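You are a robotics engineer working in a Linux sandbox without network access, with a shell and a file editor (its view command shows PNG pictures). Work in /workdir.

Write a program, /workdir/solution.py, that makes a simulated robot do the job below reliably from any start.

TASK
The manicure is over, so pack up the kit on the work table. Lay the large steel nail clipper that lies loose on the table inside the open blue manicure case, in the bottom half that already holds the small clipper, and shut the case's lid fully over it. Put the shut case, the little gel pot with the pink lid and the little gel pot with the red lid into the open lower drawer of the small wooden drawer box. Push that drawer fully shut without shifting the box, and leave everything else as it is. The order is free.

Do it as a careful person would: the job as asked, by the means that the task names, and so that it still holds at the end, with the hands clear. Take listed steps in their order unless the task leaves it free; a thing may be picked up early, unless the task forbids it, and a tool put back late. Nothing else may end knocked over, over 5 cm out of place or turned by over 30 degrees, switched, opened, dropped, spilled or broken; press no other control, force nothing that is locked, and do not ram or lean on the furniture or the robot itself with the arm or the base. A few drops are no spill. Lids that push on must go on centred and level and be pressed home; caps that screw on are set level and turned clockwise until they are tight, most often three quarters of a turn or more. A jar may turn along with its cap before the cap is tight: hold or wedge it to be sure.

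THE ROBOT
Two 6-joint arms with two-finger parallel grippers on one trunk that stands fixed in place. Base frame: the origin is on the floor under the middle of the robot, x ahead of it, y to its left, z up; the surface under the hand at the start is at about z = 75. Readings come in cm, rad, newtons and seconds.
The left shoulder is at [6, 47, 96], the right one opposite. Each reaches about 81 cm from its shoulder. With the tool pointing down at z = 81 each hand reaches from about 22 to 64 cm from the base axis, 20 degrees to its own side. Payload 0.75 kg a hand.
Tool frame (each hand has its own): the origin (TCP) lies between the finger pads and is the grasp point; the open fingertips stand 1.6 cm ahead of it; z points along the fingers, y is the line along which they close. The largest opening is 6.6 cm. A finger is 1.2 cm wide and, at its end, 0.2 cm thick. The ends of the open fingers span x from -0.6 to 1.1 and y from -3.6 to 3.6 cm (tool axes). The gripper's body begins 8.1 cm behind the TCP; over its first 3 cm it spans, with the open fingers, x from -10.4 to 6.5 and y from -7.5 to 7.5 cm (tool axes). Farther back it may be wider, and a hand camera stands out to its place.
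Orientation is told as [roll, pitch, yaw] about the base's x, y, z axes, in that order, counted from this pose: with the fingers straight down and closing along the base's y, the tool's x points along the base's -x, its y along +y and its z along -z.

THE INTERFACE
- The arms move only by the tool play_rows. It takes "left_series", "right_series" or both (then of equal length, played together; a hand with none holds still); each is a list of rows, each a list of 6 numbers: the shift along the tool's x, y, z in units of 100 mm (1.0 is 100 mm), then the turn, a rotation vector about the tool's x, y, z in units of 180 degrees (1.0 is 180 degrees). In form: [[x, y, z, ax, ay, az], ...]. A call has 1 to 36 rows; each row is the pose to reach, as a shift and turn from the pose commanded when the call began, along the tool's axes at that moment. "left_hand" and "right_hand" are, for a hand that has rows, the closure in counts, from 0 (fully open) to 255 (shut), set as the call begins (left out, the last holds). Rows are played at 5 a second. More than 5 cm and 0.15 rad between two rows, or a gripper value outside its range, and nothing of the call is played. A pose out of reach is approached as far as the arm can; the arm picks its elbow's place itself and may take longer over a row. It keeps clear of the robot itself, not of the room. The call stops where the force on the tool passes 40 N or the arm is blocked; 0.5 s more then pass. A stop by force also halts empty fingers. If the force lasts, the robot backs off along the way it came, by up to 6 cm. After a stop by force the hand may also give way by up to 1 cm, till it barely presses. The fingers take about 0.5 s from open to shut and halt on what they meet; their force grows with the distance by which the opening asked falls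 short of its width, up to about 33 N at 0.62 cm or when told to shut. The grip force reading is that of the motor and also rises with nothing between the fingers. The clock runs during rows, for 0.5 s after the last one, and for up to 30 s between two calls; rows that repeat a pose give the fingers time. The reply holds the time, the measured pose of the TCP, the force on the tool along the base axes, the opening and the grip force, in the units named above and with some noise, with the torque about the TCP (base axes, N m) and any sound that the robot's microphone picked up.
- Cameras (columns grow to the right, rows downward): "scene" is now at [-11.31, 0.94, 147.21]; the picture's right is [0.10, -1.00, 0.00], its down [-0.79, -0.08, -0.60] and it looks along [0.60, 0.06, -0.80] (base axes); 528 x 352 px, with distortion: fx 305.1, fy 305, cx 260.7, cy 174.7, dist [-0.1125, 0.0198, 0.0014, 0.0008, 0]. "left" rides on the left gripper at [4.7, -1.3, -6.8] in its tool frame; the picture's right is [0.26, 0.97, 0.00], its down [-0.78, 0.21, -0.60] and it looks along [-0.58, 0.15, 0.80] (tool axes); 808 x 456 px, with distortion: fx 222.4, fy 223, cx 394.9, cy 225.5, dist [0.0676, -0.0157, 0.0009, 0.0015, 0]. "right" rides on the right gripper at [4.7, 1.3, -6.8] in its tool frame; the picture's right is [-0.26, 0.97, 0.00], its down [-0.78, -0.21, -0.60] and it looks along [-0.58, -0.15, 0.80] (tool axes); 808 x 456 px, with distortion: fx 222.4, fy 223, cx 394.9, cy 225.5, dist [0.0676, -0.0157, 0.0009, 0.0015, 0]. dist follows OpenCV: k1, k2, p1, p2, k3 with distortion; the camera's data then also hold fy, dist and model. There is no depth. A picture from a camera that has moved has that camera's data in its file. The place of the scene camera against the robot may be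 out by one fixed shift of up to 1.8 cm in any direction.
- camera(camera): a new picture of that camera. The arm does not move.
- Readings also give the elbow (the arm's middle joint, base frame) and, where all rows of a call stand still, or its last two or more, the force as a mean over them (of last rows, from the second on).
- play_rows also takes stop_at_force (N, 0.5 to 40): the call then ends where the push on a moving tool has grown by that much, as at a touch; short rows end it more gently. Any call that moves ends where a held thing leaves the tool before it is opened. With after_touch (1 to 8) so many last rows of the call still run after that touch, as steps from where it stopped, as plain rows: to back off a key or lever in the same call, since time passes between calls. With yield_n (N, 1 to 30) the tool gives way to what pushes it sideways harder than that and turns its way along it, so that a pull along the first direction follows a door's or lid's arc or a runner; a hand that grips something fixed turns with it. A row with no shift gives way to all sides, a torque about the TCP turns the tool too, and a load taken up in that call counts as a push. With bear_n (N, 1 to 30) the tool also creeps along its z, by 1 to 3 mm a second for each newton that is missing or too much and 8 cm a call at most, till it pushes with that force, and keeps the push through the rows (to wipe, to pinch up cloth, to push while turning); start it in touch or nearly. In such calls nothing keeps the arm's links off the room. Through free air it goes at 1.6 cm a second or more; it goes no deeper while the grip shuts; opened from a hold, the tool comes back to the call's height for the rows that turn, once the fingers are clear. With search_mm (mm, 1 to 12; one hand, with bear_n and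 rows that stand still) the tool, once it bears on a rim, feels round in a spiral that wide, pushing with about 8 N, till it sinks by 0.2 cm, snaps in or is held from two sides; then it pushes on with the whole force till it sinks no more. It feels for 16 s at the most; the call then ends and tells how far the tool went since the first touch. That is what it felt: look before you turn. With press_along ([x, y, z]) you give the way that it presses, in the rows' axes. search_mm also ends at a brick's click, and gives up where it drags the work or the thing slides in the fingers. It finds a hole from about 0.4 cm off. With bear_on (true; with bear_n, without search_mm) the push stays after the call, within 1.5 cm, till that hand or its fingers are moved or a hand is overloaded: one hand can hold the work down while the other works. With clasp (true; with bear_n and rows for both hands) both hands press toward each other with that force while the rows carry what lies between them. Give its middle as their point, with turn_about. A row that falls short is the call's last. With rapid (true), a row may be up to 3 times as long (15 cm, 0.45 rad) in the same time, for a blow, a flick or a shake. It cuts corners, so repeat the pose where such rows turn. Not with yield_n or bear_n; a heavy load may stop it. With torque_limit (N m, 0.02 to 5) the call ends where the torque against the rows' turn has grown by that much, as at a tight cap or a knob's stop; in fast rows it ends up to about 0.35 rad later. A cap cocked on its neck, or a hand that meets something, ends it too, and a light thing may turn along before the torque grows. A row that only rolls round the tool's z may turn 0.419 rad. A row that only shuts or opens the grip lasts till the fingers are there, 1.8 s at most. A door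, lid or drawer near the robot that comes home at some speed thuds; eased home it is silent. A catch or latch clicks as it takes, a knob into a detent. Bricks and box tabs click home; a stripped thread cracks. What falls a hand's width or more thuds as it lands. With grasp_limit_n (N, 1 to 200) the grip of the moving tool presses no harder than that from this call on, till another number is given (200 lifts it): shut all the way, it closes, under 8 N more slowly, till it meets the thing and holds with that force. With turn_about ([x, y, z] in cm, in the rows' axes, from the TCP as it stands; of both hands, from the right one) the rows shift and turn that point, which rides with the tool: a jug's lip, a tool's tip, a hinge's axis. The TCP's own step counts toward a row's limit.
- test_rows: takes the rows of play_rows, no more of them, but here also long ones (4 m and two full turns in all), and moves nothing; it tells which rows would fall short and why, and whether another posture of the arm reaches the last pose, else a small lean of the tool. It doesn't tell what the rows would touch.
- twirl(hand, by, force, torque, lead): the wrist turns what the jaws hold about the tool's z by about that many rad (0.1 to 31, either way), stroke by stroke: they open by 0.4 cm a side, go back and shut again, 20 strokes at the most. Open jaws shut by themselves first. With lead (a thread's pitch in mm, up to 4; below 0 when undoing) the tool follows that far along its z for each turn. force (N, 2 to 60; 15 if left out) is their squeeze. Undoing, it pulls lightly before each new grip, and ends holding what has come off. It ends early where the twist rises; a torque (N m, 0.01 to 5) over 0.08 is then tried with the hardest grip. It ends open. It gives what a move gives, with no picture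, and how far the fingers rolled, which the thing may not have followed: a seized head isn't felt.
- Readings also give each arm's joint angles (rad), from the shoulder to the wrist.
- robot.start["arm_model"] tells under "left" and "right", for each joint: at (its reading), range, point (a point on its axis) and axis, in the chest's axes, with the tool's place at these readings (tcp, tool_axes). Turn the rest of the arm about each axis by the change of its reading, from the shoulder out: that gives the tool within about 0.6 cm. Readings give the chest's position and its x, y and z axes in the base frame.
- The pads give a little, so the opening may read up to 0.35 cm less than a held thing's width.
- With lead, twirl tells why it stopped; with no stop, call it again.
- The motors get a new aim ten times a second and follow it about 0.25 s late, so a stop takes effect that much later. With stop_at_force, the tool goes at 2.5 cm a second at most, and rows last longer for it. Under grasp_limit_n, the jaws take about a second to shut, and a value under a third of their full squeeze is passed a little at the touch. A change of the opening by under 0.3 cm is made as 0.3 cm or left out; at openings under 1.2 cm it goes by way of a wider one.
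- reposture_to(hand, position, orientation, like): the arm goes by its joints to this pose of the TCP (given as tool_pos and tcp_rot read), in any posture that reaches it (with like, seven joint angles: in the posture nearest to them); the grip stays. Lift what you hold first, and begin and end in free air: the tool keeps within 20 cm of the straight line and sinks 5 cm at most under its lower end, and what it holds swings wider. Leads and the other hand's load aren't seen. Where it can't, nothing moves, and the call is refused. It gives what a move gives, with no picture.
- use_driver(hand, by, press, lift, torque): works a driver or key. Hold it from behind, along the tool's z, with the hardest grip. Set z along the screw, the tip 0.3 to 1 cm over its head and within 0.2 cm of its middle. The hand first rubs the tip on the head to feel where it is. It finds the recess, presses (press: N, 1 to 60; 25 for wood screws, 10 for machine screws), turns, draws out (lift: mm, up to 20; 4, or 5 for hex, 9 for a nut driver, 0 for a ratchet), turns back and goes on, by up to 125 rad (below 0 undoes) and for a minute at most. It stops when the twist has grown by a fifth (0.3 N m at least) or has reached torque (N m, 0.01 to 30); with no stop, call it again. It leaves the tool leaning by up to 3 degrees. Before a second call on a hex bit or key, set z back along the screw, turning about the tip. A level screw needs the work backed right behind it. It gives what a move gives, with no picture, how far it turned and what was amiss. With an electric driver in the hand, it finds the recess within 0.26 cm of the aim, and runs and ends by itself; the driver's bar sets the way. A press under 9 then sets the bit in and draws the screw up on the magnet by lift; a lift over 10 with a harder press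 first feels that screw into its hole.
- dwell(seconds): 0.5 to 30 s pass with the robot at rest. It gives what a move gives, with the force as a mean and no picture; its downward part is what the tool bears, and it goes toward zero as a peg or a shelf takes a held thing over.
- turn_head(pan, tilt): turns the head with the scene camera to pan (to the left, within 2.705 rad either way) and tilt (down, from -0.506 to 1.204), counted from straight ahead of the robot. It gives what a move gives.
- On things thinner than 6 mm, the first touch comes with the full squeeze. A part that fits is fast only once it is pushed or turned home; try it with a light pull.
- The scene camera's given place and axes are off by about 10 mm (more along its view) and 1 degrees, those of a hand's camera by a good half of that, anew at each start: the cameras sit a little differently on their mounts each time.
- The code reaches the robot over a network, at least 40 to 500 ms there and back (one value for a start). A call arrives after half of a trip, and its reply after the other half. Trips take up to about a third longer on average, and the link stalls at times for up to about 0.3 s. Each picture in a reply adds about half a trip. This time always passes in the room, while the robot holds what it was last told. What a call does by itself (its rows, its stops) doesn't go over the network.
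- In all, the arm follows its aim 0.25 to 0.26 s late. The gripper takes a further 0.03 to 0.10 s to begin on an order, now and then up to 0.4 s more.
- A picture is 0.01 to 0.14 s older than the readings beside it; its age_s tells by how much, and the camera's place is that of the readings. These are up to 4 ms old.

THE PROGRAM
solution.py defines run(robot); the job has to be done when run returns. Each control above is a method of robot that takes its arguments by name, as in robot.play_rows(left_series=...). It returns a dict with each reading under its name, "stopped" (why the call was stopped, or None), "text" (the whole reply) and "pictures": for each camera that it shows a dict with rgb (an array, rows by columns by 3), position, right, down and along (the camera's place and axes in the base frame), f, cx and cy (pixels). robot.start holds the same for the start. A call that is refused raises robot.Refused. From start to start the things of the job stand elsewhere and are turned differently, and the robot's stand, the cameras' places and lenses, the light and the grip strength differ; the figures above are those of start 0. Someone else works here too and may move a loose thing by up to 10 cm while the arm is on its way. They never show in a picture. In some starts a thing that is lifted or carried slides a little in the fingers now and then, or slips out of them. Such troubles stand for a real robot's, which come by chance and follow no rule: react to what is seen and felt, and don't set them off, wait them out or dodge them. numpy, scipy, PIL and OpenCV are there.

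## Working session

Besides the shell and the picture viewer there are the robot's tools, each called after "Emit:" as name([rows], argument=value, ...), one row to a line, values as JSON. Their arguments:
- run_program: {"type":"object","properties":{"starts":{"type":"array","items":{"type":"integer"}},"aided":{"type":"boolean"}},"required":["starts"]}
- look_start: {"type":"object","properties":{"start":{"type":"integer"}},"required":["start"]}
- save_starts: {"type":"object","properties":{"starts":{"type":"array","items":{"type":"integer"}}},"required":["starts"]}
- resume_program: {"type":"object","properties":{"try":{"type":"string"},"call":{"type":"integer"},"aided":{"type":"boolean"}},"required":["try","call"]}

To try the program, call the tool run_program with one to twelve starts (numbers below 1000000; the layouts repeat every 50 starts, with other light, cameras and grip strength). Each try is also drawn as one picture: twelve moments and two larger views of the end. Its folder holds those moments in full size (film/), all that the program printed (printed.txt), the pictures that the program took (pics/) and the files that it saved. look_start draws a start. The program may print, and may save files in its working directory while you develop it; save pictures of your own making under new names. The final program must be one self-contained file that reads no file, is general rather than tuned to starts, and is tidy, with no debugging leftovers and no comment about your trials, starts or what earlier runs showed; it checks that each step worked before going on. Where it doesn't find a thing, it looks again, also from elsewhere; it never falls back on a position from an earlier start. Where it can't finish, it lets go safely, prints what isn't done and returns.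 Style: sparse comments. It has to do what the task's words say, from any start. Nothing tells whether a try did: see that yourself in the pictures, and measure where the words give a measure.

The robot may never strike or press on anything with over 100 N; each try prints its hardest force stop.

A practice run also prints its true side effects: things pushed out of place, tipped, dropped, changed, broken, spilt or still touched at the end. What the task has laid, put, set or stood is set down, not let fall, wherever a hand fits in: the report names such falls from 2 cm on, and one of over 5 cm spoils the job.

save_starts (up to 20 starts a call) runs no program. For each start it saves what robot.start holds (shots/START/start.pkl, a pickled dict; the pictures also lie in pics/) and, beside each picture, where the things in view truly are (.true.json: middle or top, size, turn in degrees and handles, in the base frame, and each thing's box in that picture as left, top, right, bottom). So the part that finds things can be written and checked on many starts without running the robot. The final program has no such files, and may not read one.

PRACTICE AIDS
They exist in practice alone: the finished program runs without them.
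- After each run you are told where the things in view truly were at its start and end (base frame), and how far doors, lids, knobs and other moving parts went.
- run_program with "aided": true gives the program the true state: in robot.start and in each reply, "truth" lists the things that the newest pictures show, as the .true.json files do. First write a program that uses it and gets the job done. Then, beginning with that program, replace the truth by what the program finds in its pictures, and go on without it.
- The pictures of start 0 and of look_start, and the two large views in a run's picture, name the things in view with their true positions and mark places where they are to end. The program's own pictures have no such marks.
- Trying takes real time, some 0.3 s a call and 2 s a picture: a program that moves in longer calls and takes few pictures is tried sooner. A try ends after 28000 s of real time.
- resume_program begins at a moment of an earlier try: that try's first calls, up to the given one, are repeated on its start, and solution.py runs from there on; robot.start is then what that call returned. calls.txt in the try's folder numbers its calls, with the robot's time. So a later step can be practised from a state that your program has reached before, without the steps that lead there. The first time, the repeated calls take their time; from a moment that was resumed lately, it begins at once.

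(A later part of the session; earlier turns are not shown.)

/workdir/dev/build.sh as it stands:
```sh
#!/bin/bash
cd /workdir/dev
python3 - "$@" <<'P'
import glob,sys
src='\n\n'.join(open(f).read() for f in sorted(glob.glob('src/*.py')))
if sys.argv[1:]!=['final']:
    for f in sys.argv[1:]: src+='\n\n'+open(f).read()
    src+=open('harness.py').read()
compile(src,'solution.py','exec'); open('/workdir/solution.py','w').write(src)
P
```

```bash
cd /workdir/dev; cat src/50_small.py src/55_drawer.py src/60_room.py
```

```text
class TopView:
    """A picture laid out flat on a level, x along the columns and y along the rows."""

    def __init__(self, view, low, high, z, cell):
        self.low, self.cell = np.array(low[:2], float), cell
        x, y = np.meshgrid(np.arange(low[0], high[0], cell), np.arange(low[1], high[1], cell))
        self.points = np.stack([x, y, np.full_like(x, z)], -1)
        uv = view.project(self.points).astype(np.float32)
        self.rgb = cv2.remap(view.smooth, uv[..., 0], uv[..., 1], cv2.INTER_LINEAR, borderMode=cv2.BORDER_REPLICATE)
        self.valid = view.shows(self.points, 0.1)

    def kernel(self, size):
        return cv2.getStructuringElement(cv2.MORPH_ELLIPSE, (int(size / self.cell) | 1,) * 2)

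    def blobs(self, mask, smallest, largest):
        count, labels, stats, _ = cv2.connectedComponentsWithStats(mask.astype(np.uint8))
        return [labels == i for i in range(1, count) if smallest < stats[i, cv2.CC_STAT_AREA] * self.cell ** 2 < largest]

    def around(self, blob, gap, width):
        blob = blob.astype(np.uint8)
        return cv2.dilate(blob, self.kernel(2 * (gap + width))) > cv2.dilate(blob, self.kernel(2 * gap))


def warmth(rgb):
    """High for wood, near zero for steel, black and white."""
    return (rgb[..., 0] - rgb[..., 2]) / (rgb.sum(-1) + 12)


CLIPPER_BLOCK = np.array([[[-2.6, -0.65, 0.0], [2.6, 0.65, 0.7]]])


@dataclass(eq=False)
class Clipper:
    xy: np.ndarray
    yaw: float = 0.0
    score: float = 0.0

    def solid(self):
        return Solid(at(self.xy, TABLE), self.yaw, CLIPPER_BLOCK)


def find_clippers(view, low, high):
    """Steel things of the large clipper's shape on the bare table, the likeliest first."""
    pixels = view.scale(at((low + high) / 2, TABLE))
    top = TopView(view, low - 5, high + 5, TABLE + 0.35, float(np.clip(0.6 / pixels, 0.06, 0.15)))
    warm, wood = warmth(top.rgb), view.table_colour()
    ground = cv2.morphologyEx(cv2.GaussianBlur(warm, (0, 0), 0.12 / top.cell), cv2.MORPH_CLOSE, top.kernel(2.6))
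    steel = (warm < 0.62 * ground) & (ground > 0.3 * warmth(wood)) & top.valid
    found = []
    for blob in top.blobs(cv2.morphologyEx(steel.astype(np.uint8), cv2.MORPH_CLOSE, top.kernel(0.3)), 2.0, 13.0):
        points = top.points[blob][:, :2]
        centre = points.mean(0)
        variances, axes = np.linalg.eigh(np.cov(points.T))
        width, length = np.sqrt(12 * variances)
        along = (points - centre) @ axes[:, 1]
        ends = np.percentile(along, [1, 99])
        axis = axes[:, 1] * (1 if ends.sum() < 0 else -1)
        ring = top.around(blob, 0.35, 0.4)
        bare = np.mean((warm[ring] > 0.7 * ground[ring]) & (ground[ring] > 0.3 * warmth(wood)) & top.valid[ring])
        shine = np.percentile(top.rgb[blob].min(-1), 75) / wood[0]
        fault = ((length - 5.0) / 0.8) ** 2 + ((width - 1.15) / (0.3 + 0.6 / pixels)) ** 2 + ((1 - bare) / 0.25) ** 2
        fault += (max(0.0, 0.5 - shine) / 0.12) ** 2
        middle = centre + axes[:, 1] * ends.mean()
        found.append(Clipper(middle, np.arctan2(axis[1], axis[0]), np.exp(-fault / 4)))
    return sorted(found, key=lambda c: -c.score)


def find_shut_case(view, near, radius, floor):
    """Search round a case's last place for a dark patch of its shape. Keeps the hinge on the likelier side."""
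    top = TopView(view, near.xy - radius - 7, near.xy + radius + 7, floor + 1.6, 0.2)
    dark = np.clip((0.45 - warmth(top.rgb) / warmth(view.table_colour())) / 0.2, -1, 1) * top.valid
    offsets = grid(*[np.arange(-35, 36) * top.cell] * 2)[:, ::-1]
    allowed = np.linalg.norm(top.points[..., :2] - near.xy, axis=-1) <= radius
    options = []
    for yaw in near.yaw + np.arange(-90, 90, 5) * DEG:
        beyond = np.abs(offsets @ rot_z(yaw)[:2, :2]) - CASE_HALF + 1.35
        depth = np.linalg.norm(np.maximum(beyond, 0), axis=1) - 1.35
        shape = np.where(depth < 0, 1.0, -1.5 * (depth < 1.0)).reshape(71, 71)
        match = np.where(allowed, cv2.filter2D(dark.astype(np.float32), -1, shape, borderType=cv2.BORDER_CONSTANT), -np.inf)
        options.append((-match.max(), top.points.reshape(-1, 3)[match.argmax(), :2], yaw))
    _, xy, yaw = least(options)
    return fit_shut_case(view, Case(xy, yaw, 0.0, 0.0, floor))


def clipper_in_case(view, case):
    """The large clipper if it shows in the bottom half, with a score that tells if it lies flat and clear of the rim."""
    cell = 0.1
    x, y = np.meshgrid(np.arange(-4.55, 4.6, cell), np.arange(-2.35, 0.65, cell))
    points = case.world(np.stack([x, y, np.full_like(x, -0.35)], -1))
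    steel = sample(view.smooth[..., 1], view.project(points)) > 0.75 * view.table_colour()[1]
    steel &= view.shows(points) & (np.hypot(np.maximum(np.abs(x) - 3.7, 0), np.maximum(-y - 1.5, 0)) < 0.85)
    steel = cv2.morphologyEx(steel.astype(np.uint8), cv2.MORPH_CLOSE, np.ones((3, 5)))
    count, labels, stats, _ = cv2.connectedComponentsWithStats(cv2.morphologyEx(steel, cv2.MORPH_OPEN, np.ones((4, 4))))
    if count < 2 or stats[1:, cv2.CC_STAT_AREA].max() * cell ** 2 < 2.0:
        return None
    blob = labels == 1 + stats[1:, cv2.CC_STAT_AREA].argmax()
    flat = np.column_stack([x[blob], y[blob]])
    axis = np.linalg.eigh(np.cov(flat.T))[1][:, 1]
    along = flat @ axis
    middle = flat.mean(0) + axis * ((along.min() + along.max()) / 2 - along.mean())
    tips = middle + np.outer([-2.5, 2.5], axis)
    inside = (np.abs(tips[:, 0]) < 4.6).all() and (tips[:, 1] > -2.3).all() and (tips[:, 1] < 0.5).all()
    return Clipper(case.world(at(middle, 0.0))[:2], case.yaw + np.arctan2(axis[1], axis[0]), float(inside))
HALF_BOX, HALF_INSIDE, HALF_WALLS, PANEL = 13.5, 10.8, 11.25, 0.8
FLOOR, WALL_TOP, PANEL_TOP, LINTEL, BOX_TOP = (TABLE + h for h in (1.6, 5.9, 6.7, 7.1, 14.2))


@dataclass(eq=False)
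class Drawer:
    """Its frame lies under the middle of the box's front, with x into the box."""
    xy: np.ndarray
    yaw: float = 0.0
    out: float = 14.0
    score: float = 0.0

    def world(self, points):
        return np.asarray(points) @ rot_z(self.yaw).T + at(self.xy, 0.0)

    def local(self, points):
        return (points - at(self.xy, 0.0)) @ rot_z(self.yaw)

    def holds(self, xy):
        x, y, _ = self.local(at(xy, 0.0))
        return PANEL - self.out < x < 3.5 and abs(y) < HALF_INSIDE

    def blocks(self):
        """Low and high corners of the box, the panel, the two side walls and the floor."""
        f = -self.out
        return np.array([[[0, -HALF_BOX, LINTEL], [19, HALF_BOX, BOX_TOP]],
                         [[f, -HALF_BOX, TABLE + 0.6], [f + PANEL, HALF_BOX, PANEL_TOP]],
                         [[f + PANEL, HALF_INSIDE, FLOOR], [3.4, HALF_WALLS, WALL_TOP]],
                         [[f + PANEL, -HALF_WALLS, FLOOR], [3.4, -HALF_INSIDE, WALL_TOP]],
                         [[f + PANEL, -HALF_WALLS, FLOOR - 0.4], [3.4, HALF_WALLS, FLOOR]]])

    def solid(self):
        """The box and drawer, and the crowded parts of the table beside and behind them."""
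        kept_out = [[[0, -HALF_BOX, TABLE], [19, HALF_BOX, LINTEL]], [[11, -90, TABLE], [40, -HALF_BOX, TABLE + 24]],
                    [[-5, HALF_BOX + 3, TABLE], [30, 60, TABLE + 6.5]]]
        return Solid(at(self.xy, 0.0), self.yaw, np.vstack([self.blocks()[:4], kept_out]))

    def edges(self):
        """Points on its edges and their directions; the pale inside lies right of the first five."""
        f, i, w, b = -self.out, PANEL - self.out, HALF_WALLS, HALF_BOX
        ends = [([i, w, WALL_TOP], [0, w, WALL_TOP]), ([0, -w, WALL_TOP], [i, -w, WALL_TOP]), ([0, 9, LINTEL], [0, -9, LINTEL]),
                ([i, -10, PANEL_TOP], [i, 10, PANEL_TOP]), ([i, -10, FLOOR], [i, 10, FLOOR]),
                ([f, -b, PANEL_TOP], [f, b, PANEL_TOP]), ([0, -b, BOX_TOP], [0, b, BOX_TOP])]
        for side in (1, -1):
            ends += [([i, side * HALF_INSIDE, z], [0, side * HALF_INSIDE, z]) for z in (WALL_TOP, FLOOR)]
            ends += [([f, side * b, TABLE + 1], [f, side * b, PANEL_TOP]), ([0, side * b, LINTEL], [0, side * b, BOX_TOP])]
        ends = np.array(ends, float)
        points = ends[:, :1] + (ends[:, 1:] - ends[:, :1]) * np.linspace(0.05, 0.95, 16)[:, None]
        return points.reshape(-1, 3), np.repeat(unit(ends[:, 1] - ends[:, 0]), 16, axis=0)

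    def pale_border(self, eye):
        x, y, _ = self.local(eye)
        ahead = x < PANEL - self.out
        return np.repeat([y < HALF_WALLS + 1, y > -HALF_WALLS - 1, x < -1, ahead, not ahead] + [False] * 10, 16)


def hue_image(view, rgb=None):
    """Zero for the table's wood, above it toward yellow and below it toward red and pink."""
    def hue(c):
        return (c[..., 1] - c[..., 2]) / np.maximum(c[..., 0] - c[..., 2], 6)
    return hue(view.smooth if rgb is None else rgb) - hue(view.table_colour())


def shifted_onto_pale(view, drawer, pale, radius):
    """The place within radius at which the drawer's border best encloses pale wood."""
    local, tangents = drawer.edges()
    use = drawer.pale_border(view.t) & view.shows(drawer.world(local), 0.3)
    shifts = np.mgrid[-radius:radius + 0.01:0.4, -radius:radius + 0.01:0.4, 0:1].reshape(3, -1).T
    inner, outer = (view.project(drawer.world(local[use] + k * np.cross(tangents[use], UP)) + shifts[:, None]) for k in (0.6, -0.4))
    contrast = np.clip(sample(pale, inner) - sample(pale, outer), -0.2, 0.3).sum(1) - 0.02 * (shifts ** 2).sum(1)
    return drawer.xy + shifts[contrast.argmax(), :2]


def fit_drawer(view, guess, radius=2.4, out_spread=1.0):
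    """Refine the drawer: roughly by the border of its pale inside, then by all of its edges."""
    pale = np.clip(hue_image(view), -0.12, 0.2) * 3
    light = np.log(view.smooth[..., 1] + 8)
    start = np.r_[shifted_onto_pale(view, guess, pale, radius), guess.yaw, guess.out, 0, 0, 0]
    spread = np.r_[5, 5, 0.3, out_spread, view.spread]
    x = start.copy()
    for reach, rough in ((1.0, True), (0.6, True), (0.45, False), (0.3, False), (0.2, False)):
        drawer, seen = Drawer(x[:2], *x[2:4]), view.fixed(x[4:])
        local, tangents = drawer.edges()
        use = seen.shows(drawer.world(local), 0.25) & ~behind_blocks(local, drawer.local(seen.t), drawer.blocks())
        if rough:
            use &= drawer.pale_border(seen.t)
        if use.sum() < 16:
            return replace(guess, score=0.0), np.zeros(3)
        points = drawer.world(local[use])
        uv, normals = seen.normals(points, tangents[use] @ rot_z(drawer.yaw).T)
        scale = seen.scale(points)
        offset, size = find_steps(pale if rough else light, uv, -normals, np.ceil(reach * np.median(scale)), rough)
        found, weight = uv - offset[:, None] * normals, np.clip((size - 0.03) / 0.08, 0, 1)
        noise = (0.5 + 0.08 * scale) if rough else (0.3 + 0.03 * scale)

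        def misfit(x):
            trial = Drawer(x[:2], *x[2:4])
            gap = ((view.fixed(x[4:]).project(trial.world(trial.edges()[0][use])) - found) * normals).sum(1)
            return np.r_[gap * weight / noise, (8 if rough else 3) * (x - start) / spread]

        result = least_squares(misfit, x, x_scale=spread, max_nfev=12, loss=robust_head(use.sum()))
        x = result.x
    good = weight * (np.abs(result.fun[:use.sum()]) < 1.8)
    return Drawer(x[:2], *x[2:4], score=good.sum() / (use.sum() + 20)), x[4:]


def find_drawers(view, low, high):
    top = TopView(view, low, high, PANEL_TOP, 0.3)
    hue = hue_image(view, cv2.GaussianBlur(top.rgb, (0, 0), 1.5))
    pale = (hue > 0.06) & (hue < 0.35) & (warmth(top.rgb) > 0.12) & top.valid
    found = []
    for blob in top.blobs(cv2.morphologyEx(pale.astype(np.uint8), cv2.MORPH_OPEN, top.kernel(2.0)), 120, 420):
        centre, sides, angle = cv2.minAreaRect(top.points[blob][:, :2].astype(np.float32))
        yaw = wrap(angle * DEG + (np.pi / 2 if sides[0] > sides[1] else 0), np.pi)
        guess = Drawer(np.array(centre) + heading(yaw)[:2] * min(sides) / 2, yaw, min(sides) + PANEL)
        found.append(fit_drawer(view, guess)[0])
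    return sorted(found, key=lambda d: -d.score)


POT_RADIUS, POT_HEIGHT = 1.9, 2.4
POT_BLOCKS = np.array([[[-x, -y, 0], [x, y, POT_HEIGHT]] for x, y in ((1.5, 1.5), (1.9, 0.8), (0.8, 1.9))])


@dataclass(eq=False)
class Pot:
    xy: np.ndarray
    floor: float = TABLE
    score: float = 0.0

    def solid(self):
        return Solid(at(self.xy, self.floor), 0.0, POT_BLOCKS)

    def held(self, yaw, tilt):
        """The pose of a hand whose pads lie on the lid's rim."""
        R = pointing(yaw, tilt)
        return at(self.xy, self.floor + 1.95) + 1.15 * R[:, 2], R


def find_pots(view, low, high, floor=TABLE):
    """Round pink and red lids of a gel pot's size, the likeliest first."""
    pixels = view.scale(at((low + high) / 2, floor))
    top = TopView(view, low - 4, high + 4, floor + POT_HEIGHT - 0.4, float(np.clip(0.6 / pixels, 0.08, 0.2)))
    r, g, b = np.moveaxis(top.rgb, -1, 0)
    wood = view.table_colour()
    rosy = (hue_image(view, top.rgb) < -0.27) & (r > 1.2 * g) & (r > b) & (r > 0.33 * wood[0]) & top.valid
    found = []
    for blob in top.blobs(cv2.morphologyEx(rosy.astype(np.uint8), cv2.MORPH_OPEN, top.kernel(0.6)), 4.0, 24.0):
        points = top.points[blob][:, :2]
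        radii = 2 * np.sqrt(np.linalg.eigvalsh(np.cov(points.T)))
        whole = top.valid[top.around(blob, 0.0, 0.3)].mean()
        fault = ((radii - [POT_RADIUS, POT_RADIUS + 0.2]) ** 2).sum() / (0.3 + 0.8 / pixels) ** 2 + ((1 - whole) / 0.15) ** 2
        found.append(Pot(points.mean(0), floor, np.exp(-fault / 4)))
    return sorted(found, key=lambda p: -p.score)


def find_dark_patches(view, low, high):
    """Middles and long axes of dark patches of about the case's size that lie on wood."""
    top = TopView(view, low - 8, high + 8, TABLE + 1.5, 0.25)
    wood = view.table_colour()
    dark = ((warmth(top.rgb) < 0.4 * warmth(wood)) | (top.rgb[..., 0] < 0.3 * wood[0])) & top.valid
    found = []
    for blob in top.blobs(cv2.morphologyEx(dark.astype(np.uint8), cv2.MORPH_OPEN, top.kernel(2.2)), 25, 200):
        points = top.points[blob][:, :2]
        if np.median(top.rgb[blob].max(-1)) < 0.85 * wood[0]:
            axis = np.linalg.eigh(np.cov(points.T))[1][:, 1]
            found.append((points.mean(0), np.arctan2(axis[1], axis[0])))
    return found
TABLE_LOW, TABLE_HIGH = np.array([19.0, -60.0]), np.array([72.0, 58.0])
CRUISE = TABLE + 9.5


def table_edge(view):
    """How near to the robot the table's top begins."""
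    top = TopView(view, [10, -25], [60, 15], TABLE, 0.5)
    wood = (warmth(top.rgb) > 0.6 * warmth(view.table_colour())) & (top.rgb[..., 0] > 0.4 * view.table_colour()[0]) & top.valid
    return float(np.median(top.points[0, wood.argmax(1), 0]))


class Room:
    """What is known of the things on the table, and the ways that a hand can take among them."""

    def __init__(self):
        self.drawer, self.case, self.clipper = None, None, None
        self.pots, self.stowed_pots = [], []
        self.edge = 0.0

    def floor(self, xy):
        return FLOOR if self.drawer is not None and self.drawer.holds(xy) else TABLE

    def solids(self, without=()):
        solids = [Solid(np.zeros(3), 0.0, STAND)]
        for thing in (self.drawer, self.case, self.clipper, *self.pots, *self.stowed_pots):
            if thing is not None and not any(thing is other for other in without):
                solids.append(thing.solid())
        return solids

    def gap(self, points, solids):
        return min(solid.gap(points) for solid in solids)

    def fault(self, arm, pose, opening, solids, margin=1.8):
        """Zero where a hand can come down to this pose with ease, about three where it cannot."""
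        fault = max(arm.strain(pose), arm.strain(raised(pose, 6)))
        if fault > 8:
            return fault + 10
        points = hand_points(opening, arm.sign) @ pose[1].T + pose[0]
        return fault + excess(margin, self.gap(points, solids), margin / 3)

    def route(self, arm, goal, height):
        """Up to a height, across and down, turning the way that the wrist's range allows."""
        (a, R0), (b, R1) = arm.pose(), goal
        a, b = at(a, max(a[2], height)), at(b, max(b[2], height))
        turn = wrap(np.arctan2(-R1[0, 1], R1[1, 1]) - np.arctan2(-R0[0, 1], R0[1, 1]))
        options = []
        for angle in (turn, turn - np.copysign(2 * np.pi, turn)):
            rest = vec_of(rot_z(-angle) @ R1 @ R0.T)
            shares = np.linspace(0, 1, 2 + int(max(abs(angle) / 0.35, np.linalg.norm(b - a) / 3)))
            poses = [(a + t * (b - a), rot_z(t * angle) @ rot_vec(t * rest) @ R0) for t in shares]
            options.append((np.abs(np.diff([arm.joints_for(pose)[5] for pose in poses])).sum(), poses))
        return least(options)[1]

    def travel(self, arm, goal, height=CRUISE, opening=None, without=()):
        points = hand_points(max(arm.opening(), opening or 0), arm.sign)
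        if arm.load is not None:
            points = np.vstack([points, arm.load.points()])
        solids = self.solids(without)
        for level in np.arange(height, TABLE + 30):
            poses = self.route(arm, goal, level)
            if self.gap(np.vstack([points @ R.T + tip for tip, R in poses]), solids) > 1.3:
                break
        if poses[0][0][2] > arm.pose()[0][2] + 1:
            arm.move(poses[0], step=1.5 if arm.load else 2.5)
        arm.doubt()
        arm.follow(poses[1:] + [goal] * bool(poses[-1][0][2] > goal[0][2]), step=2.0 if arm.load else 3.2, opening=opening)

    def overlook(self, arm, xy, yaw=None, distance=11.0):
        """The fault and pose of a hand that looks at a place, if possible along the line that yaw gives."""
        yaw = arm.bearing(xy) if yaw is None else yaw
        options, solids = [], self.solids()
        for turn in np.arange(8) * np.pi / 4:
            for tilt in np.array([-30, -15, 0, 15, 30, 42]) * DEG:
                R = pointing(yaw + turn, tilt)
                pose = at(xy, self.floor(xy)) + R[:, 2] * distance / R[2, 2], R
                liking = 0.8 * abs(np.sin(turn)) + abs(tilt) + 0.1 * abs(wrap(yaw + turn - arm.bearing(xy)))
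                options.append((self.fault(arm, pose, MAX_OPENING, solids, 3.0) + liking, pose))
        return least(options)
```

```bash
cd /workdir/dev; cat src/70_search.py src/80_kit.py
```

```text
PARKED = {"left": (np.array([28.0, 38.0, 97.0]), DOWN), "right": (np.array([30.0, -42.0, 97.0]), DOWN)}
OUTLOOKS = {"left": [(42, 15), (32, 33), (30, 0), (46, 36), (30, 16)],
            "right": [(38, -22), (32, -38), (48, -34), (46, -10), (30, -8), (30, -22)]}


class Search:
    """Finds things: hints from wide views, then a close look by the hand that is to take them."""

    def __init__(self, robot, room, arms):
        self.robot, self.room, self.arms = robot, room, arms

    def park(self, arm):
        if np.linalg.norm(arm.pose()[0] - PARKED[arm.side][0]) > 3:
            self.room.travel(arm, PARKED[arm.side], opening=None if arm.load else MAX_OPENING)

    def scene(self):
        for arm in self.arms:
            self.park(arm)
        return View(self.robot.camera(camera="scene")["pictures"]["scene"])

    def wide_views(self, arm):
        """Views with the part of the table that each is good for."""
        yield self.scene(), TABLE_LOW, TABLE_HIGH
        for xy in np.array(OUTLOOKS[arm.side], float):
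            fault, pose = self.room.overlook(arm, xy, distance=22.0)
            if fault < 3.5:
                self.room.travel(arm, pose, opening=MAX_OPENING)
                yield arm.look(), np.maximum(xy - 20, TABLE_LOW), xy + 20
        yield self.scene(), TABLE_LOW, TABLE_HIGH

    def closely(self, arm, name, known, hints, sight):
        """Look at the known place and then at each hint, till sight makes the thing out."""
        def guesses():
            yield from known
            for view, low, high in self.wide_views(arm):
                yield from hints(view, low, high)

        tried = []
        for guess in guesses():
            before = sum(np.linalg.norm(guess.xy - xy) < 3 for xy in tried)
            yaw = guess.yaw + before * 0.9 if isinstance(guess, Case) else arm.bearing(guess.xy) + before * 1.5
            fault, pose = self.room.overlook(arm, guess.xy, yaw)
            if before > 2 or fault > 6:
                continue
            tried.append(guess.xy)
            self.room.travel(arm, pose, opening=MAX_OPENING)
            thing = sight(arm, arm.look(), guess)
            if thing is not None:
                return thing
        raise Lost(f"{name} is not to be found within the {arm.side} hand's reach")

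    def case_hints(self, view, low, high):
        patches = find_dark_patches(view, low, high)
        if self.room.case is not None and self.room.case.is_shut():
            cases = [find_shut_case(view, Case(xy, yaw), 3, self.room.floor(xy))[0] for xy, yaw in patches]
            cases = [replace(c, yaw=self.room.case.yaw + wrap(c.yaw - self.room.case.yaw, np.pi)) for c in cases]
        else:
            cases = [find_open_case(view, xy, 5)[0] for xy, _ in patches]
        return sorted((c for c in cases if c.score > 0.2), key=lambda c: -c.score)[:3]

    def sight_case(self, arm, view, guess, radius=5.0):
        """The case in a close view, open or shut. Keeps the corrected view for a look inside."""
        case, fix = find_open_case(view, guess.xy, radius, 92 * DEG if guess.is_shut() else guess.lid)
        if case.score < 0.5:
            options = [find_open_case(view, guess.xy, radius, lid * DEG) for lid in (() if guess.is_shut() else (40, 65, 92, 120, 150))]
            case, fix = max(options + [(case, fix)], key=lambda option: option[0].score)
        if case.score < 0.45:
            case, fix = find_shut_case(view, guess, radius, self.room.floor(guess.xy))
            if case.score < 0.6:
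                return None
        arm.learn(view, fix)
        self.room.case, self.view = case, view.fixed(fix)
        return case

    def case(self, arm):
        known = [self.room.case] if self.room.case is not None else []
        return self.closely(arm, "the case", known, self.case_hints, self.sight_case)

    def sight_clipper(self, arm, view, guess, radius=6.0):
        for clipper in find_clippers(view, guess.xy - radius, guess.xy + radius):
            if clipper.score > 0.5 and not self.room.case.covers(clipper.xy):
                self.room.clipper = clipper
                return clipper
        return None

    def clipper(self, arm):
        def hints(view, low, high):
            return [c for c in find_clippers(view, low, high) if c.score > 0.15][:3]

        known = [self.room.clipper] if self.room.clipper is not None else []
        return self.closely(arm, "the large clipper", known, hints, self.sight_clipper)

    def loose_pots(self, view, low, high):
        return [p for p in find_pots(view, low, high) if p.score > 0.2 and not self.room.drawer.holds(p.xy)]

    def sight_pot(self, arm, view, guess, radius=6.0):
        pots = [p for p in self.loose_pots(view, guess.xy - radius, guess.xy + radius) if p.score > 0.35]
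        if not pots:
            return None
        pot = min(pots, key=lambda p: np.linalg.norm(p.xy - guess.xy))
        self.room.pots = [pot] + [p for p in self.room.pots if p is not guess and np.linalg.norm(p.xy - pot.xy) > 3.5]
        return pot

    def pot(self, arm):
        def hints(view, low, high):
            self.room.pots = self.loose_pots(view, low, high)
            return self.room.pots

        return self.closely(arm, "a gel pot", self.room.pots[:1], hints, self.sight_pot)

    def sight_drawer(self, arm, view, guess, radius=4.0):
        drawer, fix = fit_drawer(view, guess, radius)
        if drawer.score < 0.45:
            return None
        arm.learn(view, fix)
        self.room.drawer = drawer
        return drawer

    def drawer(self, arm):
        for view, low, high in self.wide_views(arm):
            for guess in find_drawers(view, low, high)[:1]:
                self.room.drawer = guess
                for x, turn in ((-8.0, 0.0), (-11.0, 0.0), (-8.0, 0.7)):
                    xy = guess.world([x, 0, 0])[:2]
                    self.room.travel(arm, self.room.overlook(arm, xy, guess.yaw + turn, 16.0)[1], opening=MAX_OPENING)
                    if self.sight_drawer(arm, arm.look(), guess):
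                        return
        raise Lost("the open drawer is not to be found")
FLIPS = (0.0, np.pi)
SHUT_BLOCK = np.array([[[-5.25, -3.3, -1.0], [5.25, 3.3, 1.1]]])
CASE_GRIPS = [(np.array([x, 0.05, -0.7]), pointing(flip, tilt * DEG))
              for x in (-1.9, 1.9) for flip in FLIPS for tilt in (-20, -10, 0, 10, 20, 30)]


def tilt_of(R):
    return np.arccos(min(-R[2, 2], 1.0))


def lid_pusher(angle, R, offset=1.3):
    """The pose, in the case's frame, of shut fingers on the outside of the lid."""
    return HINGE + rot_x(-angle) @ np.array([0.0, -4.8, offset]), R


def on_lid(lean, R):
    """The pose, in the case's frame, of fingers astride the lid, which stands that far from upright."""
    return HINGE + rot_x(lean) @ np.array([0.0, 0.5, 3.4]), rot_x(lean) @ R


class Kit:
    """The right hand's work: the clipper into the case, the lid shut, the case to the left hand."""

    def __init__(self, room, search, left, right):
        self.room, self.search, self.left, self.arm = room, search, left, right
        self.laid, self.latched, self.presses = False, False, 0

    def plan_clipper(self, case, clipper):
        """Fault, the hand's axes in the clipper's frame, and those for laying it in the case's."""
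        room, arm, options = self.room, self.arm, []
        others = room.solids(without=(room.case, room.clipper))
        around = others if case.covers(clipper.xy) else others + [case.solid()]
        for tilt in np.array([0, 10, -10, 20, -20]) * DEG:
            pick = least((room.fault(arm, self.on_clipper(clipper, R), 3.0, around) + 6 * abs(lean), R)
                         for lean in (0, 0.14, -0.14) for R in (pointing(flip, tilt, lean) for flip in FLIPS))
            lay = least((room.fault(arm, self.in_lane(case, R), 2.2, others), R) for R in (pointing(flip, tilt) for flip in FLIPS))
            options.append((pick[0] + lay[0] + 1.5 * abs(tilt), pick[1], lay[1]))
        return least(options)

    def on_clipper(self, clipper, R):
        return at(clipper.xy, self.room.floor(clipper.xy) + 0.05) + 0.3 * heading(clipper.yaw), rot_z(clipper.yaw) @ R

    def in_lane(self, case, R):
        return case.place((np.array([0.7, -1.15, -0.65]), R))

    def plan_lid(self, case):
        others = self.room.solids(without=(self.room.case, self.room.clipper))
        return least((max(self.room.fault(self.arm, case.place(lid_pusher(a, R)), 0.0, others) for a in (0, 2.0)) + tilt_of(R), R)
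                     for R in (pointing(flip, tilt * DEG) for flip in FLIPS for tilt in (0, 10, -10, 20, -20)))

    def awkwardness(self, case, clipper):
        return self.plan_lid(case)[0] + (self.plan_clipper(case, clipper)[0] if clipper else 0.0)

    def advance(self):
        """Look at the case and do the next thing that it needs. True once it is packed and shut."""
        case = self.search.case(self.arm)
        if case.is_shut():
            if not self.laid:
                raise Lost("the case is shut without the large clipper")
            if self.latched or self.presses > 2:
                return True
            self.press_lid(case, self.plan_lid(case)[1])
            return False
        inside = clipper_in_case(self.search.view, case)
        self.laid = inside is not None and inside.score > 0
        self.room.clipper = None if inside else self.room.clipper
        clipper = inside if inside or self.laid else self.search.clipper(self.arm)
        goal = self.better_place(case, None if self.laid else clipper)
        if goal is not None:
            self.drag(case, goal)
        elif self.laid:
            self.shut_lid(case)
        else:
            self.lay_clipper(case, clipper, loose=inside is None)
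        return False

    def better_place(self, case, clipper):
        """A place that the open case can be dragged to and that is clearly better for the work, if there is one."""
        room, now = self.room, self.awkwardness(case, clipper)
        if now < 1.3:
            return None
        others, options = room.solids(without=(case,)), [(now - 0.6, None)]
        body = case.world(grid(np.linspace(-5, 5, 6), [-3.3, 0, 4.2], [-0.5]))
        for shift in (length * heading(a) for length in (4, 8, 12, 16) for a in np.arange(12) * np.pi / 6):
            goal = replace(case, xy=case.xy + shift[:2])
            if goal.xy[0] > min(room.edge + 8, case.xy[0] - 0.1) and np.linalg.norm(goal.xy - self.arm.shoulder[:2]) < 56:
                gaps = [room.gap(body + unit(shift) * s, others) for s in np.arange(1, np.linalg.norm(shift) + 0.1)]
                cost = np.mean([excess(3.0, gap, 1.5) for gap in gaps]) + excess(min(gaps[0], 1.0), min(gaps), 0.2) + 0.03 * len(gaps)
                if cost < least(options)[0]:
                    options.append((cost + self.awkwardness(goal, clipper), goal))
        return least(options)[1]

    def plan_drag(self, case, goal):
        room, arm, others = self.room, self.arm, self.room.solids(without=(case,))
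        return least((room.fault(arm, case.place(on_lid(lean, R)), MAX_OPENING, others) + 3 * abs(lean) + tilt_of(R)
                      + room.fault(arm, goal.place(on_lid(0.0, R)), 4.5, others), lean, R)
                     for lean in np.array([0, 10, -10, 20, -20]) * DEG
                     for R in (pointing(flip, tilt * DEG) for flip in FLIPS for tilt in (0, 15, -15, 30, -30)))

    def drag(self, case, goal):
        room, arm = self.room, self.arm
        _, lean, R = self.plan_drag(case, goal)
        room.travel(arm, raised(case.place(on_lid(lean, R)), 6.5), opening=MAX_OPENING, without=(case,))
        seen = self.search.sight_case(arm, arm.look(), case, 2.5)
        if seen is None or seen.is_shut():
            raise Trouble("the case is not where it was")
        lean += np.clip(np.pi / 2 - seen.lid - lean, -0.6, 0.6) * (abs(seen.lid - np.pi / 2) > 0.3)
        start, end = seen.place(on_lid(lean, R)), replace(seen, xy=seen.xy + goal.xy - case.xy).place(on_lid(0.0, R))
        arm.settle(raised(start, 4.0), within=(0.5, 0.4, 0.7))
        arm.move(start, step=1.0)
        if arm.grip(0.0) < 0.3:
            raise Trouble("the lid was missed")
        room.case = goal
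        arm.follow([raised(start, 0.3), raised(end, 0.3), end], step=0.8, free=False)
        arm.grip(4.5)
        arm.move(raised(end, 5.0), step=1.2)

    def lay_clipper(self, case, clipper, loose):
        room, arm = self.room, self.arm
        _, pick, lay = self.plan_clipper(case, clipper)
        lift = 0.0 if loose else 0.35
        room.travel(arm, raised(self.on_clipper(clipper, pick), 4.5), opening=4.0 if loose else 2.6, without=(clipper,))
        if loose:
            seen = self.search.sight_clipper(arm, arm.look(), clipper, 2.0)
            if seen is None or abs(wrap(seen.yaw - clipper.yaw, np.pi)) > 0.5:
                raise Trouble("the clipper is not where it was")
            pick = rot_z(np.pi * (abs(wrap(seen.yaw - clipper.yaw)) > np.pi / 2)) @ pick
            clipper = seen
        pose = raised(self.on_clipper(clipper, pick), lift)
        arm.move(raised(pose, 2.0), step=1.2, opening=3.0 if loose else 2.6)
        arm.settle(raised(pose, 2.0), within=(0.35, 0.3, 0.5))
        rest = arm.touch_down(pose)
        if not 0.7 < arm.grip(0.0) < 1.7:
            raise Trouble("the clipper was missed")
        arm.load = Load((np.zeros(3), pick), CLIPPER_BLOCK, arm.opening(), raised(pose, rest))
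        room.clipper = None
        try:
            room.travel(arm, raised(self.in_lane(case, lay), 8.0), without=(case,))
            seen = self.search.sight_case(arm, arm.look(), case, 3.0)
            if seen is None or seen.is_shut() or abs(wrap(seen.yaw - case.yaw)) > 0.5:
                raise Trouble("the case is not where it was")
            pose = self.in_lane(seen, lay)
            arm.move(raised(pose, 2.5), step=1.2)
            arm.settle(raised(pose, 2.5), within=(0.4, 0.2, 0.5))
            arm.touch_down(pose)
        except Trouble:
            room.clipper = clipper if arm.holds() else Clipper(arm.pose()[0][:2])
            raise
        release(arm, 2.2)

    def shut_lid(self, case):
        room, arm = self.room, self.arm
        R = self.plan_lid(case)[1]
        level = replace(case, rock=0.0)
        arc = [level.place(lid_pusher(a, R)) for a in np.linspace(case.lid + 0.4, 0.08, 12)]
        room.travel(arm, (at(arc[0][0], CRUISE), arc[0][1]), opening=0.0, without=(case,))
        arm.move(arc[0], step=1.2)
        arm.follow(arc[1:], step=0.7, free=False)
        room.case = replace(level, lid=0.0)
        self.press_lid(room.case, R)

    def press_lid(self, case, R):
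        arm, pose = self.arm, case.place(lid_pusher(0.0, R, 1.1))
        if np.linalg.norm(arm.pose()[0] - pose[0]) > 2:
            self.room.travel(arm, raised(pose, 1.5), opening=0.0, without=(case,))
        self.presses += 1
        try:
            for depth in np.arange(0.2, 3.0, 0.4):
                if "click" in arm.move(raised(pose, -depth), step=0.5, free=False):
                    self.latched = True
                    break
        except Stopped:
            self.latched = "click" in arm.reply["text"]
        arm.move(raised(pose, 3.0), step=1.2, free=False)


def release(arm, opening):
    """Let go of the load and draw the hand straight up."""
    pose, arm.load = arm.pose(), None
    arm.grip(min(opening, MAX_OPENING))
    arm.move(raised(pose, 1.5), step=0.7, free=False)
    arm.move(raised(pose, 8.0), step=1.6)
```

```bash
cd /workdir/dev; cat src/85_stow.py src/90_job.py x3.py harness.py lib.py show.py
```

```text
CASE_SPOT = np.array([-6.6, -4.3, 0.0])
POT_SPOTS = np.array([[-5.0, 4.8, 0.0], [-9.9, 4.5, 0.0]])


class Stowage:
    """Carries the shut case and the pots into the drawer."""

    def __init__(self, room, search, left, right):
        self.room, self.search, self.left, self.right = room, search, left, right

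    def case_spot(self, yaw):
        drawer = self.room.drawer
        return Case(drawer.world(CASE_SPOT)[:2], drawer.yaw + yaw, 0.0, 0.0, FLOOR)

    def stowing_grips(self):
        """The left hand's grips on the case that suit the drawer, each with its fault and the case's turn there."""
        room = self.room
        solids = room.solids(without=(room.case,))
        options = [least((room.fault(self.left, self.case_spot(yaw).place(grip), MAX_OPENING, solids), grip, yaw) for yaw in FLIPS)
                   for grip in CASE_GRIPS]
        return [option for option in options if option[0] < least(options)[0] + 1.0]

    def best_grip(self, arm, case, grips, solids):
        return least((option[0] + self.room.fault(arm, case.place(option[1]), MAX_OPENING, solids), *option[1:]) for option in grips)

    def advance_case(self):
        """Bring the case a step nearer to its place. True once it lies in the drawer."""
        room, grips = self.room, self.stowing_grips()
        limit = least(grips)[0] + 1.5

        def in_reach():
            fault = self.best_grip(self.left, room.case, grips, room.solids(without=(room.case,)))[0]
            return room.drawer.holds(room.case.xy) or fault < limit

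        arm, other = (self.left, self.right) if in_reach() else (self.right, self.left)
        self.search.park(other)
        case = self.search.case(arm)
        if not case.is_shut():
            raise Lost("the case has sprung open")
        if room.drawer.holds(case.xy):
            return True
        if arm is self.left and in_reach():
            _, grip, yaw = self.best_grip(arm, case, grips, room.solids(without=(case,)))
            self.take_case(arm, grip)
            self.stow_case(yaw)
        elif arm is self.right and not in_reach():
            self.hand_over(case, grips)
        return False

    def plan_handover(self, case, stowing):
        """Cost, the right hand's grip, and a place for the case where the left hand can take it."""
        room, arm = self.room, self.right
        solids = room.solids(without=(case,))
        grips = [(room.fault(arm, case.place(g), MAX_OPENING, solids) + 0.5 * tilt_of(g[1]), g) for g in CASE_GRIPS]
        grips = [option for option in grips if option[0] < least(grips)[0] + 0.8]
        best = (np.inf, None, None)
        for xy in sorted(grid(np.arange(25, 52, 3), np.arange(-12, 10, 3)), key=lambda xy: np.linalg.norm(xy - case.xy)):
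            if max(np.linalg.norm(xy - a.shoulder[:2]) for a in (self.left, arm)) > 64 or xy[0] < room.edge + 7:
                continue
            for yaw in np.arange(0, np.pi, np.pi / 8):
                spot = Case(xy, yaw, 0.0, 0.0)
                cost = excess(4.0, room.gap(spot.world(SHELL[::4]), solids), 1.5) + 0.02 * np.linalg.norm(xy - case.xy)
                if cost + least(grips)[0] + least(stowing)[0] < best[0]:
                    cost += self.best_grip(self.left, spot, stowing, solids)[0]
                    for turned in (spot, replace(spot, yaw=yaw + np.pi)) * int(cost + least(grips)[0] < best[0]):
                        fault, grip = self.best_grip(arm, turned, grips, solids)
                        best = least([best, (cost + fault, grip, turned)])
        return best

    def hand_over(self, case, stowing):
        room, arm = self.room, self.right
        _, grip, spot = self.plan_handover(case, stowing)
        if spot is None:
            raise Lost("there is no place to hand the case over")
        self.take_case(arm, grip)
        try:
            room.travel(arm, raised(spot.place(grip), 1.8), height=TABLE + 2.0)
            arm.touch_down(spot.place(self.refresh_grip(arm)))
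        finally:
            self.note_case(arm)
        release(arm, MAX_OPENING)

    def note_case(self, arm):
        """Remember the case where the hand has it, or last had it."""
        (tip, R), (place, axes) = arm.pose(), arm.load.grip
        frame = R @ axes.T
        xy = (tip - frame @ place)[:2]
        self.room.case = Case(xy, np.arctan2(frame[1, 0], frame[0, 0]), 0.0, 0.0, self.room.floor(xy))

    def take_case(self, arm, grip):
        room, case = self.room, self.room.case
        room.travel(arm, raised(case.place(grip), 5.5), opening=MAX_OPENING, without=(case,))
        for height, radius in ((2.7, 2.5), (2.7, 0.0)):
            view = arm.look()
            seen, fix = find_shut_case(view, case, radius, case.floor) if radius else fit_shut_case(view, case)
            if seen.score < 0.6 or abs(wrap(seen.yaw - case.yaw)) > 0.5:
                raise Trouble("the case is not where it was")
            arm.learn(view, fix)
            room.case = case = seen
            arm.settle(raised(case.place(grip), height), within=(0.4, 0.12, 0.6))
        pose = case.place(grip)
        arm.move(pose, step=0.5)
        if (arm.miss(pose) > (0.9, 0.6, 0.6)).any():
            raise Trouble("the fingers did not get past the case")
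        if not 5.4 < arm.grip(0.0) < 6.4:
            raise Trouble("the case was missed")
        tip, R = arm.pose()
        arm.load = Load((case.local(tip) * [1, 0, 1], grip[1]), SHUT_BLOCK, arm.opening(), (tip, R))
        room.case = None

    def refresh_grip(self, arm):
        """See how the case now sits between the fingers."""
        (place, axes), view = arm.load.grip, arm.look()
        tip, R = view.tip_pose()
        view = view.shifted(vec_of(axes @ R.T), np.zeros(3))
        view.load, view.spread = None, np.array([0.03, 0.15, 0.6])
        origin = view.tip_pose()[0] - place
        case, fix = fit_shut_case(view, Case(origin[:2], 0.0, 0.0, 0.0, origin[2] - 1.0))
        if case.score > 0.5:
            tip, R = view.fixed(fix).tip_pose()
            arm.load.grip = case.local(tip), case.axes().T @ R
        return arm.load.grip

    def approach_drawer(self, target):
        """Bring the left hand's load over the pose that target gives, with a fresh look at the drawer."""
        room, arm = self.room, self.left
        tip, R = target()
        room.travel(arm, (tip + 7.5 * UP - 5.0 * heading(room.drawer.yaw), R))
        before, view = room.drawer, arm.look()
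        drawer, fix = fit_drawer(view, before, 1.2, out_spread=0.1)
        if drawer.score > 0.4 and np.linalg.norm(drawer.xy - before.xy) < 2.0:
            arm.learn(view, fix)
            room.drawer = replace(drawer, out=before.out)

    def lower(self, pose):
        arm = self.left
        arm.move(raised(pose, 7.0), step=1.5)
        arm.settle(raised(pose, 7.0), within=(0.4, 0.4, 0.8))
        if arm.touch_down(pose) > 1.4:
            raise Trouble("the load does not get down into the drawer")

    def stow_case(self, yaw):
        arm = self.left
        try:
            self.approach_drawer(lambda: self.case_spot(yaw).place(arm.load.grip))
            self.lower(self.case_spot(yaw).place(self.refresh_grip(arm)))
        finally:
            self.note_case(arm)
        release(arm, MAX_OPENING)

    def pot_spot(self, local):
        return Pot(self.room.drawer.world(local)[:2], FLOOR)

    def plan_pot(self, pot):
        """Fault, the hand's tilt, its yaw for taking the pot, the place in the drawer and its yaw there."""
        room, arm = self.room, self.left
        solids, yaws = room.solids(without=(pot,)), np.arange(12) * np.pi / 6
        nominal = POT_SPOTS[len(room.stowed_pots)]

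        def crowding(local):
            rim = at(self.pot_spot(local).xy, FLOOR + 1) + POT_RADIUS * np.array([heading(a) for a in yaws])
            return excess(0.9, room.gap(rim, solids), 0.3) + 0.3 * np.linalg.norm(local - nominal)

        places = sorted(((crowding(p), p) for p in nominal + grid([-1, 0, 1], [-1, 0, 1], [0])), key=lambda o: o[0])[:3]
        options = []
        for tilt in np.array([-30, -20, -10, 0, 10, 20, 30]) * DEG:
            put = least((cost + room.fault(arm, self.pot_spot(p).held(yaw, tilt), 4.6, solids), p, yaw) for cost, p in places for yaw in yaws)
            pick = least((room.fault(arm, pot.held(yaw, tilt), 6.0, solids, 2.4) + 0.1 * abs(wrap(yaw - put[2])), yaw) for yaw in yaws)
            options.append((pick[0] + put[0] + 0.3 * abs(tilt), tilt, pick[1], *put[1:]))
        return least(options)

    def advance_pots(self):
        """Put one more pot into the drawer. True once two stand in it."""
        room, arm = self.room, self.left
        if len(room.stowed_pots) == 2:
            return True
        pot = self.search.pot(arm)
        _, tilt, pick_yaw, place, put_yaw = self.plan_pot(pot)
        room.travel(arm, raised(pot.held(pick_yaw, tilt), 5.0), opening=MAX_OPENING, without=(pot,))
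        pot = self.search.sight_pot(arm, arm.look(), pot, 2.0)
        if pot is None:
            raise Trouble("the pot is not where it was")
        pose = pot.held(pick_yaw, tilt)
        arm.move(raised(pose, 2.5), step=1.2, opening=6.0)
        arm.settle(raised(pose, 2.5), within=(0.2, 0.4, 0.6))
        arm.move(pose, step=0.6)
        if not 3.2 < arm.grip(0.0) < 4.2:
            raise Trouble("the pot was missed")
        arm.load = Load(Pot(np.zeros(2), 0.0).held(0.0, tilt), POT_BLOCKS[:1] * [1.2, 1.2, 1], arm.opening(), arm.pose())
        room.pots.remove(pot)
        self.approach_drawer(lambda: self.pot_spot(place).held(put_yaw, tilt))
        self.lower(self.pot_spot(place).held(put_yaw, tilt))
        release(arm, 4.7)
        room.stowed_pots.append(self.pot_spot(place))
        arm.grip(MAX_OPENING)
        arm.look()
        return False
class Job:
    def __init__(self, robot):
        self.robot = robot
        self.left, self.right = self.arms = Arm(robot, "left"), Arm(robot, "right")
        self.room = Room()
        self.search = Search(robot, self.room, self.arms)
        self.kit = Kit(self.room, self.search, self.left, self.right)
        self.stowage = Stowage(self.room, self.search, self.left, self.right)

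    def prepare(self):
        self.robot.turn_head(pan=-0.1, tilt=0.92)
        for arm in self.arms:
            arm.reposture(PARKED[arm.side])
            pictures = []
            for shift in ([0, 0, 0], [-2, 10 * arm.sign, -4], [-4, 18 * arm.sign, -8]):
                if pictures:
                    arm.move((PARKED[arm.side][0] + shift, pointing(0.0, -0.25)))
                pictures.append(arm.picture())
                arm.mount, quality = find_mount(pictures, arm.sign)
                if quality > 0.85:
                    break
        scene = self.search.scene()
        self.room.edge = table_edge(scene)
        self.room.case = next(iter(self.search.case_hints(scene, TABLE_LOW, TABLE_HIGH)), None)
        self.search.drawer(self.left)
        self.room.pots = self.search.loose_pots(scene, TABLE_LOW, TABLE_HIGH)
        self.search.park(self.left)
        return True

    def let_go(self):
        """Put back whatever is still held and lift the hands clear."""
        for arm in self.arms:
            if arm.holds():
                origin = arm.load.origin
                self.room.travel(arm, raised(origin, 2.5))
                arm.touch_down(origin)
                release(arm, arm.load.width + 1.2)
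            elif arm.pose()[0][2] < CRUISE - 1:
                release(arm, max(arm.opening(), 0.0) + 1.0)
            arm.load = None

    def pursue(self, advance, tries):
        """Repeat a step, each time from a fresh look, till it tells that its aim is reached."""
        for _ in range(tries):
            try:
                if advance():
                    return
            except Lost:
                raise
            except Trouble as trouble:
                print(f"Trying again: {trouble}.")
                self.let_go()
        raise Lost("too many attempts have failed")


def run(robot):
    job = Job(robot)
    steps = [("finding the drawer", job.prepare), ("packing and shutting the case", job.kit.advance),
             ("putting the case into the drawer", job.stowage.advance_case),
             ("putting the pots into the drawer", job.stowage.advance_pots), ("shutting the drawer", lambda: shut_drawer(job))]
    for index, (_, advance) in enumerate(steps):
        try:
            job.pursue(advance, 14)
        except (Trouble, robot.Refused) as trouble:
            print(f"Not done: {', '.join(name for name, _ in steps[index:])} ({trouble}).")
            break
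    job.let_go()
    for arm in job.arms:
        job.search.park(arm)
def shut_drawer(job):
    room,arm=job.room,job.left; d=room.drawer; R=pointing(d.yaw,35*DEG); T=job.robot.T
    P=lambda out,z=79.2:(room.drawer.world([-out-.4,2,z]),R)
    def tr():
        v=arm.look(); f,fix=fit_drawer(v,room.drawer,.8); out('   fit',f.xy,round(f.out,2),round(f.score,2),'tip',room.drawer.local(arm.pose()[0]),[(n,t.get('centre'),t.get('now')) for n,t in T.items() if n.startswith('drawer box')])
    room.travel(arm,P(d.out+3,84),opening=0.); tr()
    arm.move(P(d.out+2),step=1.2); tr()
    for o in (10,5,3,1.5,.8,.4,0,-.3):
        arm.move(P(o),step=.8,free=False); room.drawer=replace(room.drawer,out=max(o,0)); tr()
    arm.move(P(3),step=1); arm.grip(6.6); tr()
    arm.move((d.world([-5,0,90]),pointing(0,0.)),step=2); tr()
    arm.move((d.world([-3,0,93]),pointing(0,10*DEG)),step=2); tr()
    job.search.scene()
    return True


import pickle as _pickle, time as _time, traceback as _tb
np.set_printoptions(suppress=True, linewidth=200, precision=2)
_out = None
def out(*a):
    global _out
    _out = _out or open('out.txt', 'w')
    print(*a, file=_out, flush=True)
def truth(x): return {k['name']: k for k in x['truth']}
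def _f(x):
    if isinstance(x, Case): return f'Case({x.xy} yaw {x.yaw/DEG:.1f} lid {x.lid/DEG:.0f} fl {x.floor:.1f} s {x.score:.2f})'
    if isinstance(x, Drawer): return f'Drawer({x.xy} yaw {x.yaw/DEG:.1f} out {x.out:.2f} s {x.score:.2f})'
    if isinstance(x, Clipper): return f'Clipper({x.xy} yaw {x.yaw/DEG:.0f} s {x.score:.2f})'
    if isinstance(x, Pot): return f'Pot({x.xy} s {x.score:.2f})'
    if isinstance(x, Arm): return x.side[0].upper() + str(x.error * [57.3, 57.3, 1])
    if isinstance(x, (tuple, list)): return '(' + ', '.join(_f(y) for y in x[:4]) + ')'
    if isinstance(x, np.ndarray) and x.shape == (3, 3): return 'R' + str(np.round(Rotation.from_matrix(x @ DOWN).as_euler('xyz') / DEG, 1))
    if isinstance(x, (float, np.floating)): return f'{x:.2f}'
    if isinstance(x, (np.ndarray, str, bool, int, type(None))): return str(x)
    return '.'
def _trace(owner, name, before=False):
    f = getattr(owner, name) if owner else globals()[name]
    def g(*a, **k):
        if before: out('>>', name, *map(_f, a))
        try: r = f(*a, **k)
        except Trouble as e: out('!!', name, repr(e)); raise
        if not before: out('  =', name, *[_f(x) for x in a if isinstance(x, Arm)], _f(r))
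        return r
    setattr(owner, name, g) if owner else globals().__setitem__(name, g)
for _o, _n in [(Search, 'sight_case'), (Search, 'sight_clipper'), (Search, 'sight_pot'), (Search, 'sight_drawer'), (None, 'clipper_in_case'), (None, 'fit_shut_case'), (None, 'fit_drawer'), (None, 'table_edge'), (None, 'find_mount'), (Arm, 'touch_down'), (Stowage, 'refresh_grip')]: _trace(_o, _n)
for _o, _n in [(Kit, 'drag'), (Kit, 'lay_clipper'), (Kit, 'shut_lid'), (Kit, 'press_lid'), (Stowage, 'hand_over'), (Stowage, 'take_case'), (Stowage, 'stow_case'), (Stowage, 'advance_pots'), (Stowage, 'lower'), (Job, 'let_go')]: _trace(_o, _n, True)
_WATCH = ('manicure case', 'blue manicure case lid', 'large nail clipper', 'pink gel pot', 'red gel pot', 'drawer box lower drawer', 'drawer box')
class _Rec:
    def __init__(s, r): s.r = r; s.start = r.start; s.Refused = r.Refused; s.log = [r.start]; s.n = 0; s.T = {}; s.state = r.start; s.up(r.start)
    def up(s, x):
        if 'truth' not in x: return
        for n, t in truth(x).items():
            g = lambda t: [t.get(k) for k in ('centre', 'yaw', 'tilt', 'now') if k in t]
            if n in _WATCH and g(t) != g(s.T.get(n, {})): out('      T', n[-14:], *g(t))
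            s.T[n] = t
    def __getattr__(s, name):
        def call(**k):
            x = getattr(s.r, name)(**k); s.n += 1
            y = {a: b for a, b in x.items() if a != 'text'}; y['call'] = (s.n, name); y['state'] = {a: b for a, b in s.state.items() if a not in ('pictures', 'truth', 'text', 'arm_model')}
            if 'clock' in x: s.state = x
            s.log.append(y)
            if name == 'camera': out(s.n, 'camera', k['camera'])
            elif name != 'test_rows':
                h = 'left' if 'left_series' in k or k.get('hand') == 'left' else 'right'
                extra = [l for l in x['text'].split('\n') if not l.startswith(('left_', 'right_', 'chest', 'head pan', 'clock', 'left joints', 'right joints'))]
                out(s.n, name[:4], h[0], len(k.get(h + '_series', [])), x['clock'], x[h + '_tool_pos'], np.round(np.degrees(x[h + '_tcp_rot'])).astype(int), 'F', np.round(x[h + '_wrist_force']).astype(int), 'op', x[h + '_opening'], *extra)
            s.up(x)
            return x
        return call
_run = run
def run(robot):
    r = _Rec(robot)
    try: _run(r)
    except Exception: out(_tb.format_exc()); print(_tb.format_exc()[-600:])
    finally: _pickle.dump(r.log, open('log.pkl', 'wb'))
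import glob,pickle,sys,os
_src='\n\n'.join(open(f).read() for f in sorted(glob.glob('/workdir/dev/src/*.py')))
open('/workdir/dev/_all.py','w').write(_src)
sys.path.insert(0,'/workdir/dev')
from _all import *
from mont import mont
np.set_printoptions(suppress=True,linewidth=200,precision=2)
def load(run): return pickle.load(open(f'/workdir/runs/{run}/log.pkl','rb'))
def truth(x): return {k['name']:k for k in x['truth']}
class Fake:
    def __init__(s,st): s.start=st
def shot(s): return pickle.load(open(f'/workdir/shots/{s}/start.pkl','rb'))
def draw(im,view,P,col=(0,255,0),r=1):
    for u in view.project(np.asarray(P)):
        if np.abs(u).max()<3000: cv2.circle(im,(int(round(u[0]*16)),int(round(u[1]*16))),r*12,col,-1,cv2.LINE_AA,4)
def bgr(view): return view.rgb[:,:,::-1].copy()
import sys,pickle,cv2,numpy as np
sys.path.insert(0,'/workdir/dev')
from mont import mont
run=sys.argv[1]; want=[int(a) for a in sys.argv[2].split(',')]; cols=int(sys.argv[3]) if len(sys.argv)>3 else 4
full=len(sys.argv)>4
L=pickle.load(open(f'/workdir/runs/{run}/log.pkl','rb')); ims=[]
for x in L[1:]:
    if x['call'][0] in want:
        for n,p in x['pictures'].items():
            im=p['rgb'][:,:,::-1].copy()
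            if full: im=cv2.resize(im,(606,342),interpolation=cv2.INTER_AREA)
            else: im=np.ascontiguousarray(im[:300,200:600]) if n!='scene' else cv2.resize(im,(400,300))
            cv2.putText(im,str(x['call'][0]),(4,20),0,.6,(0,255,255),2); ims.append(im)
cv2.imwrite('/workdir/dev/a.png',mont(ims,cols))
```

```bash
cd /workdir/dev && ./build.sh x3.py && echo ok
```

```text
ok
```

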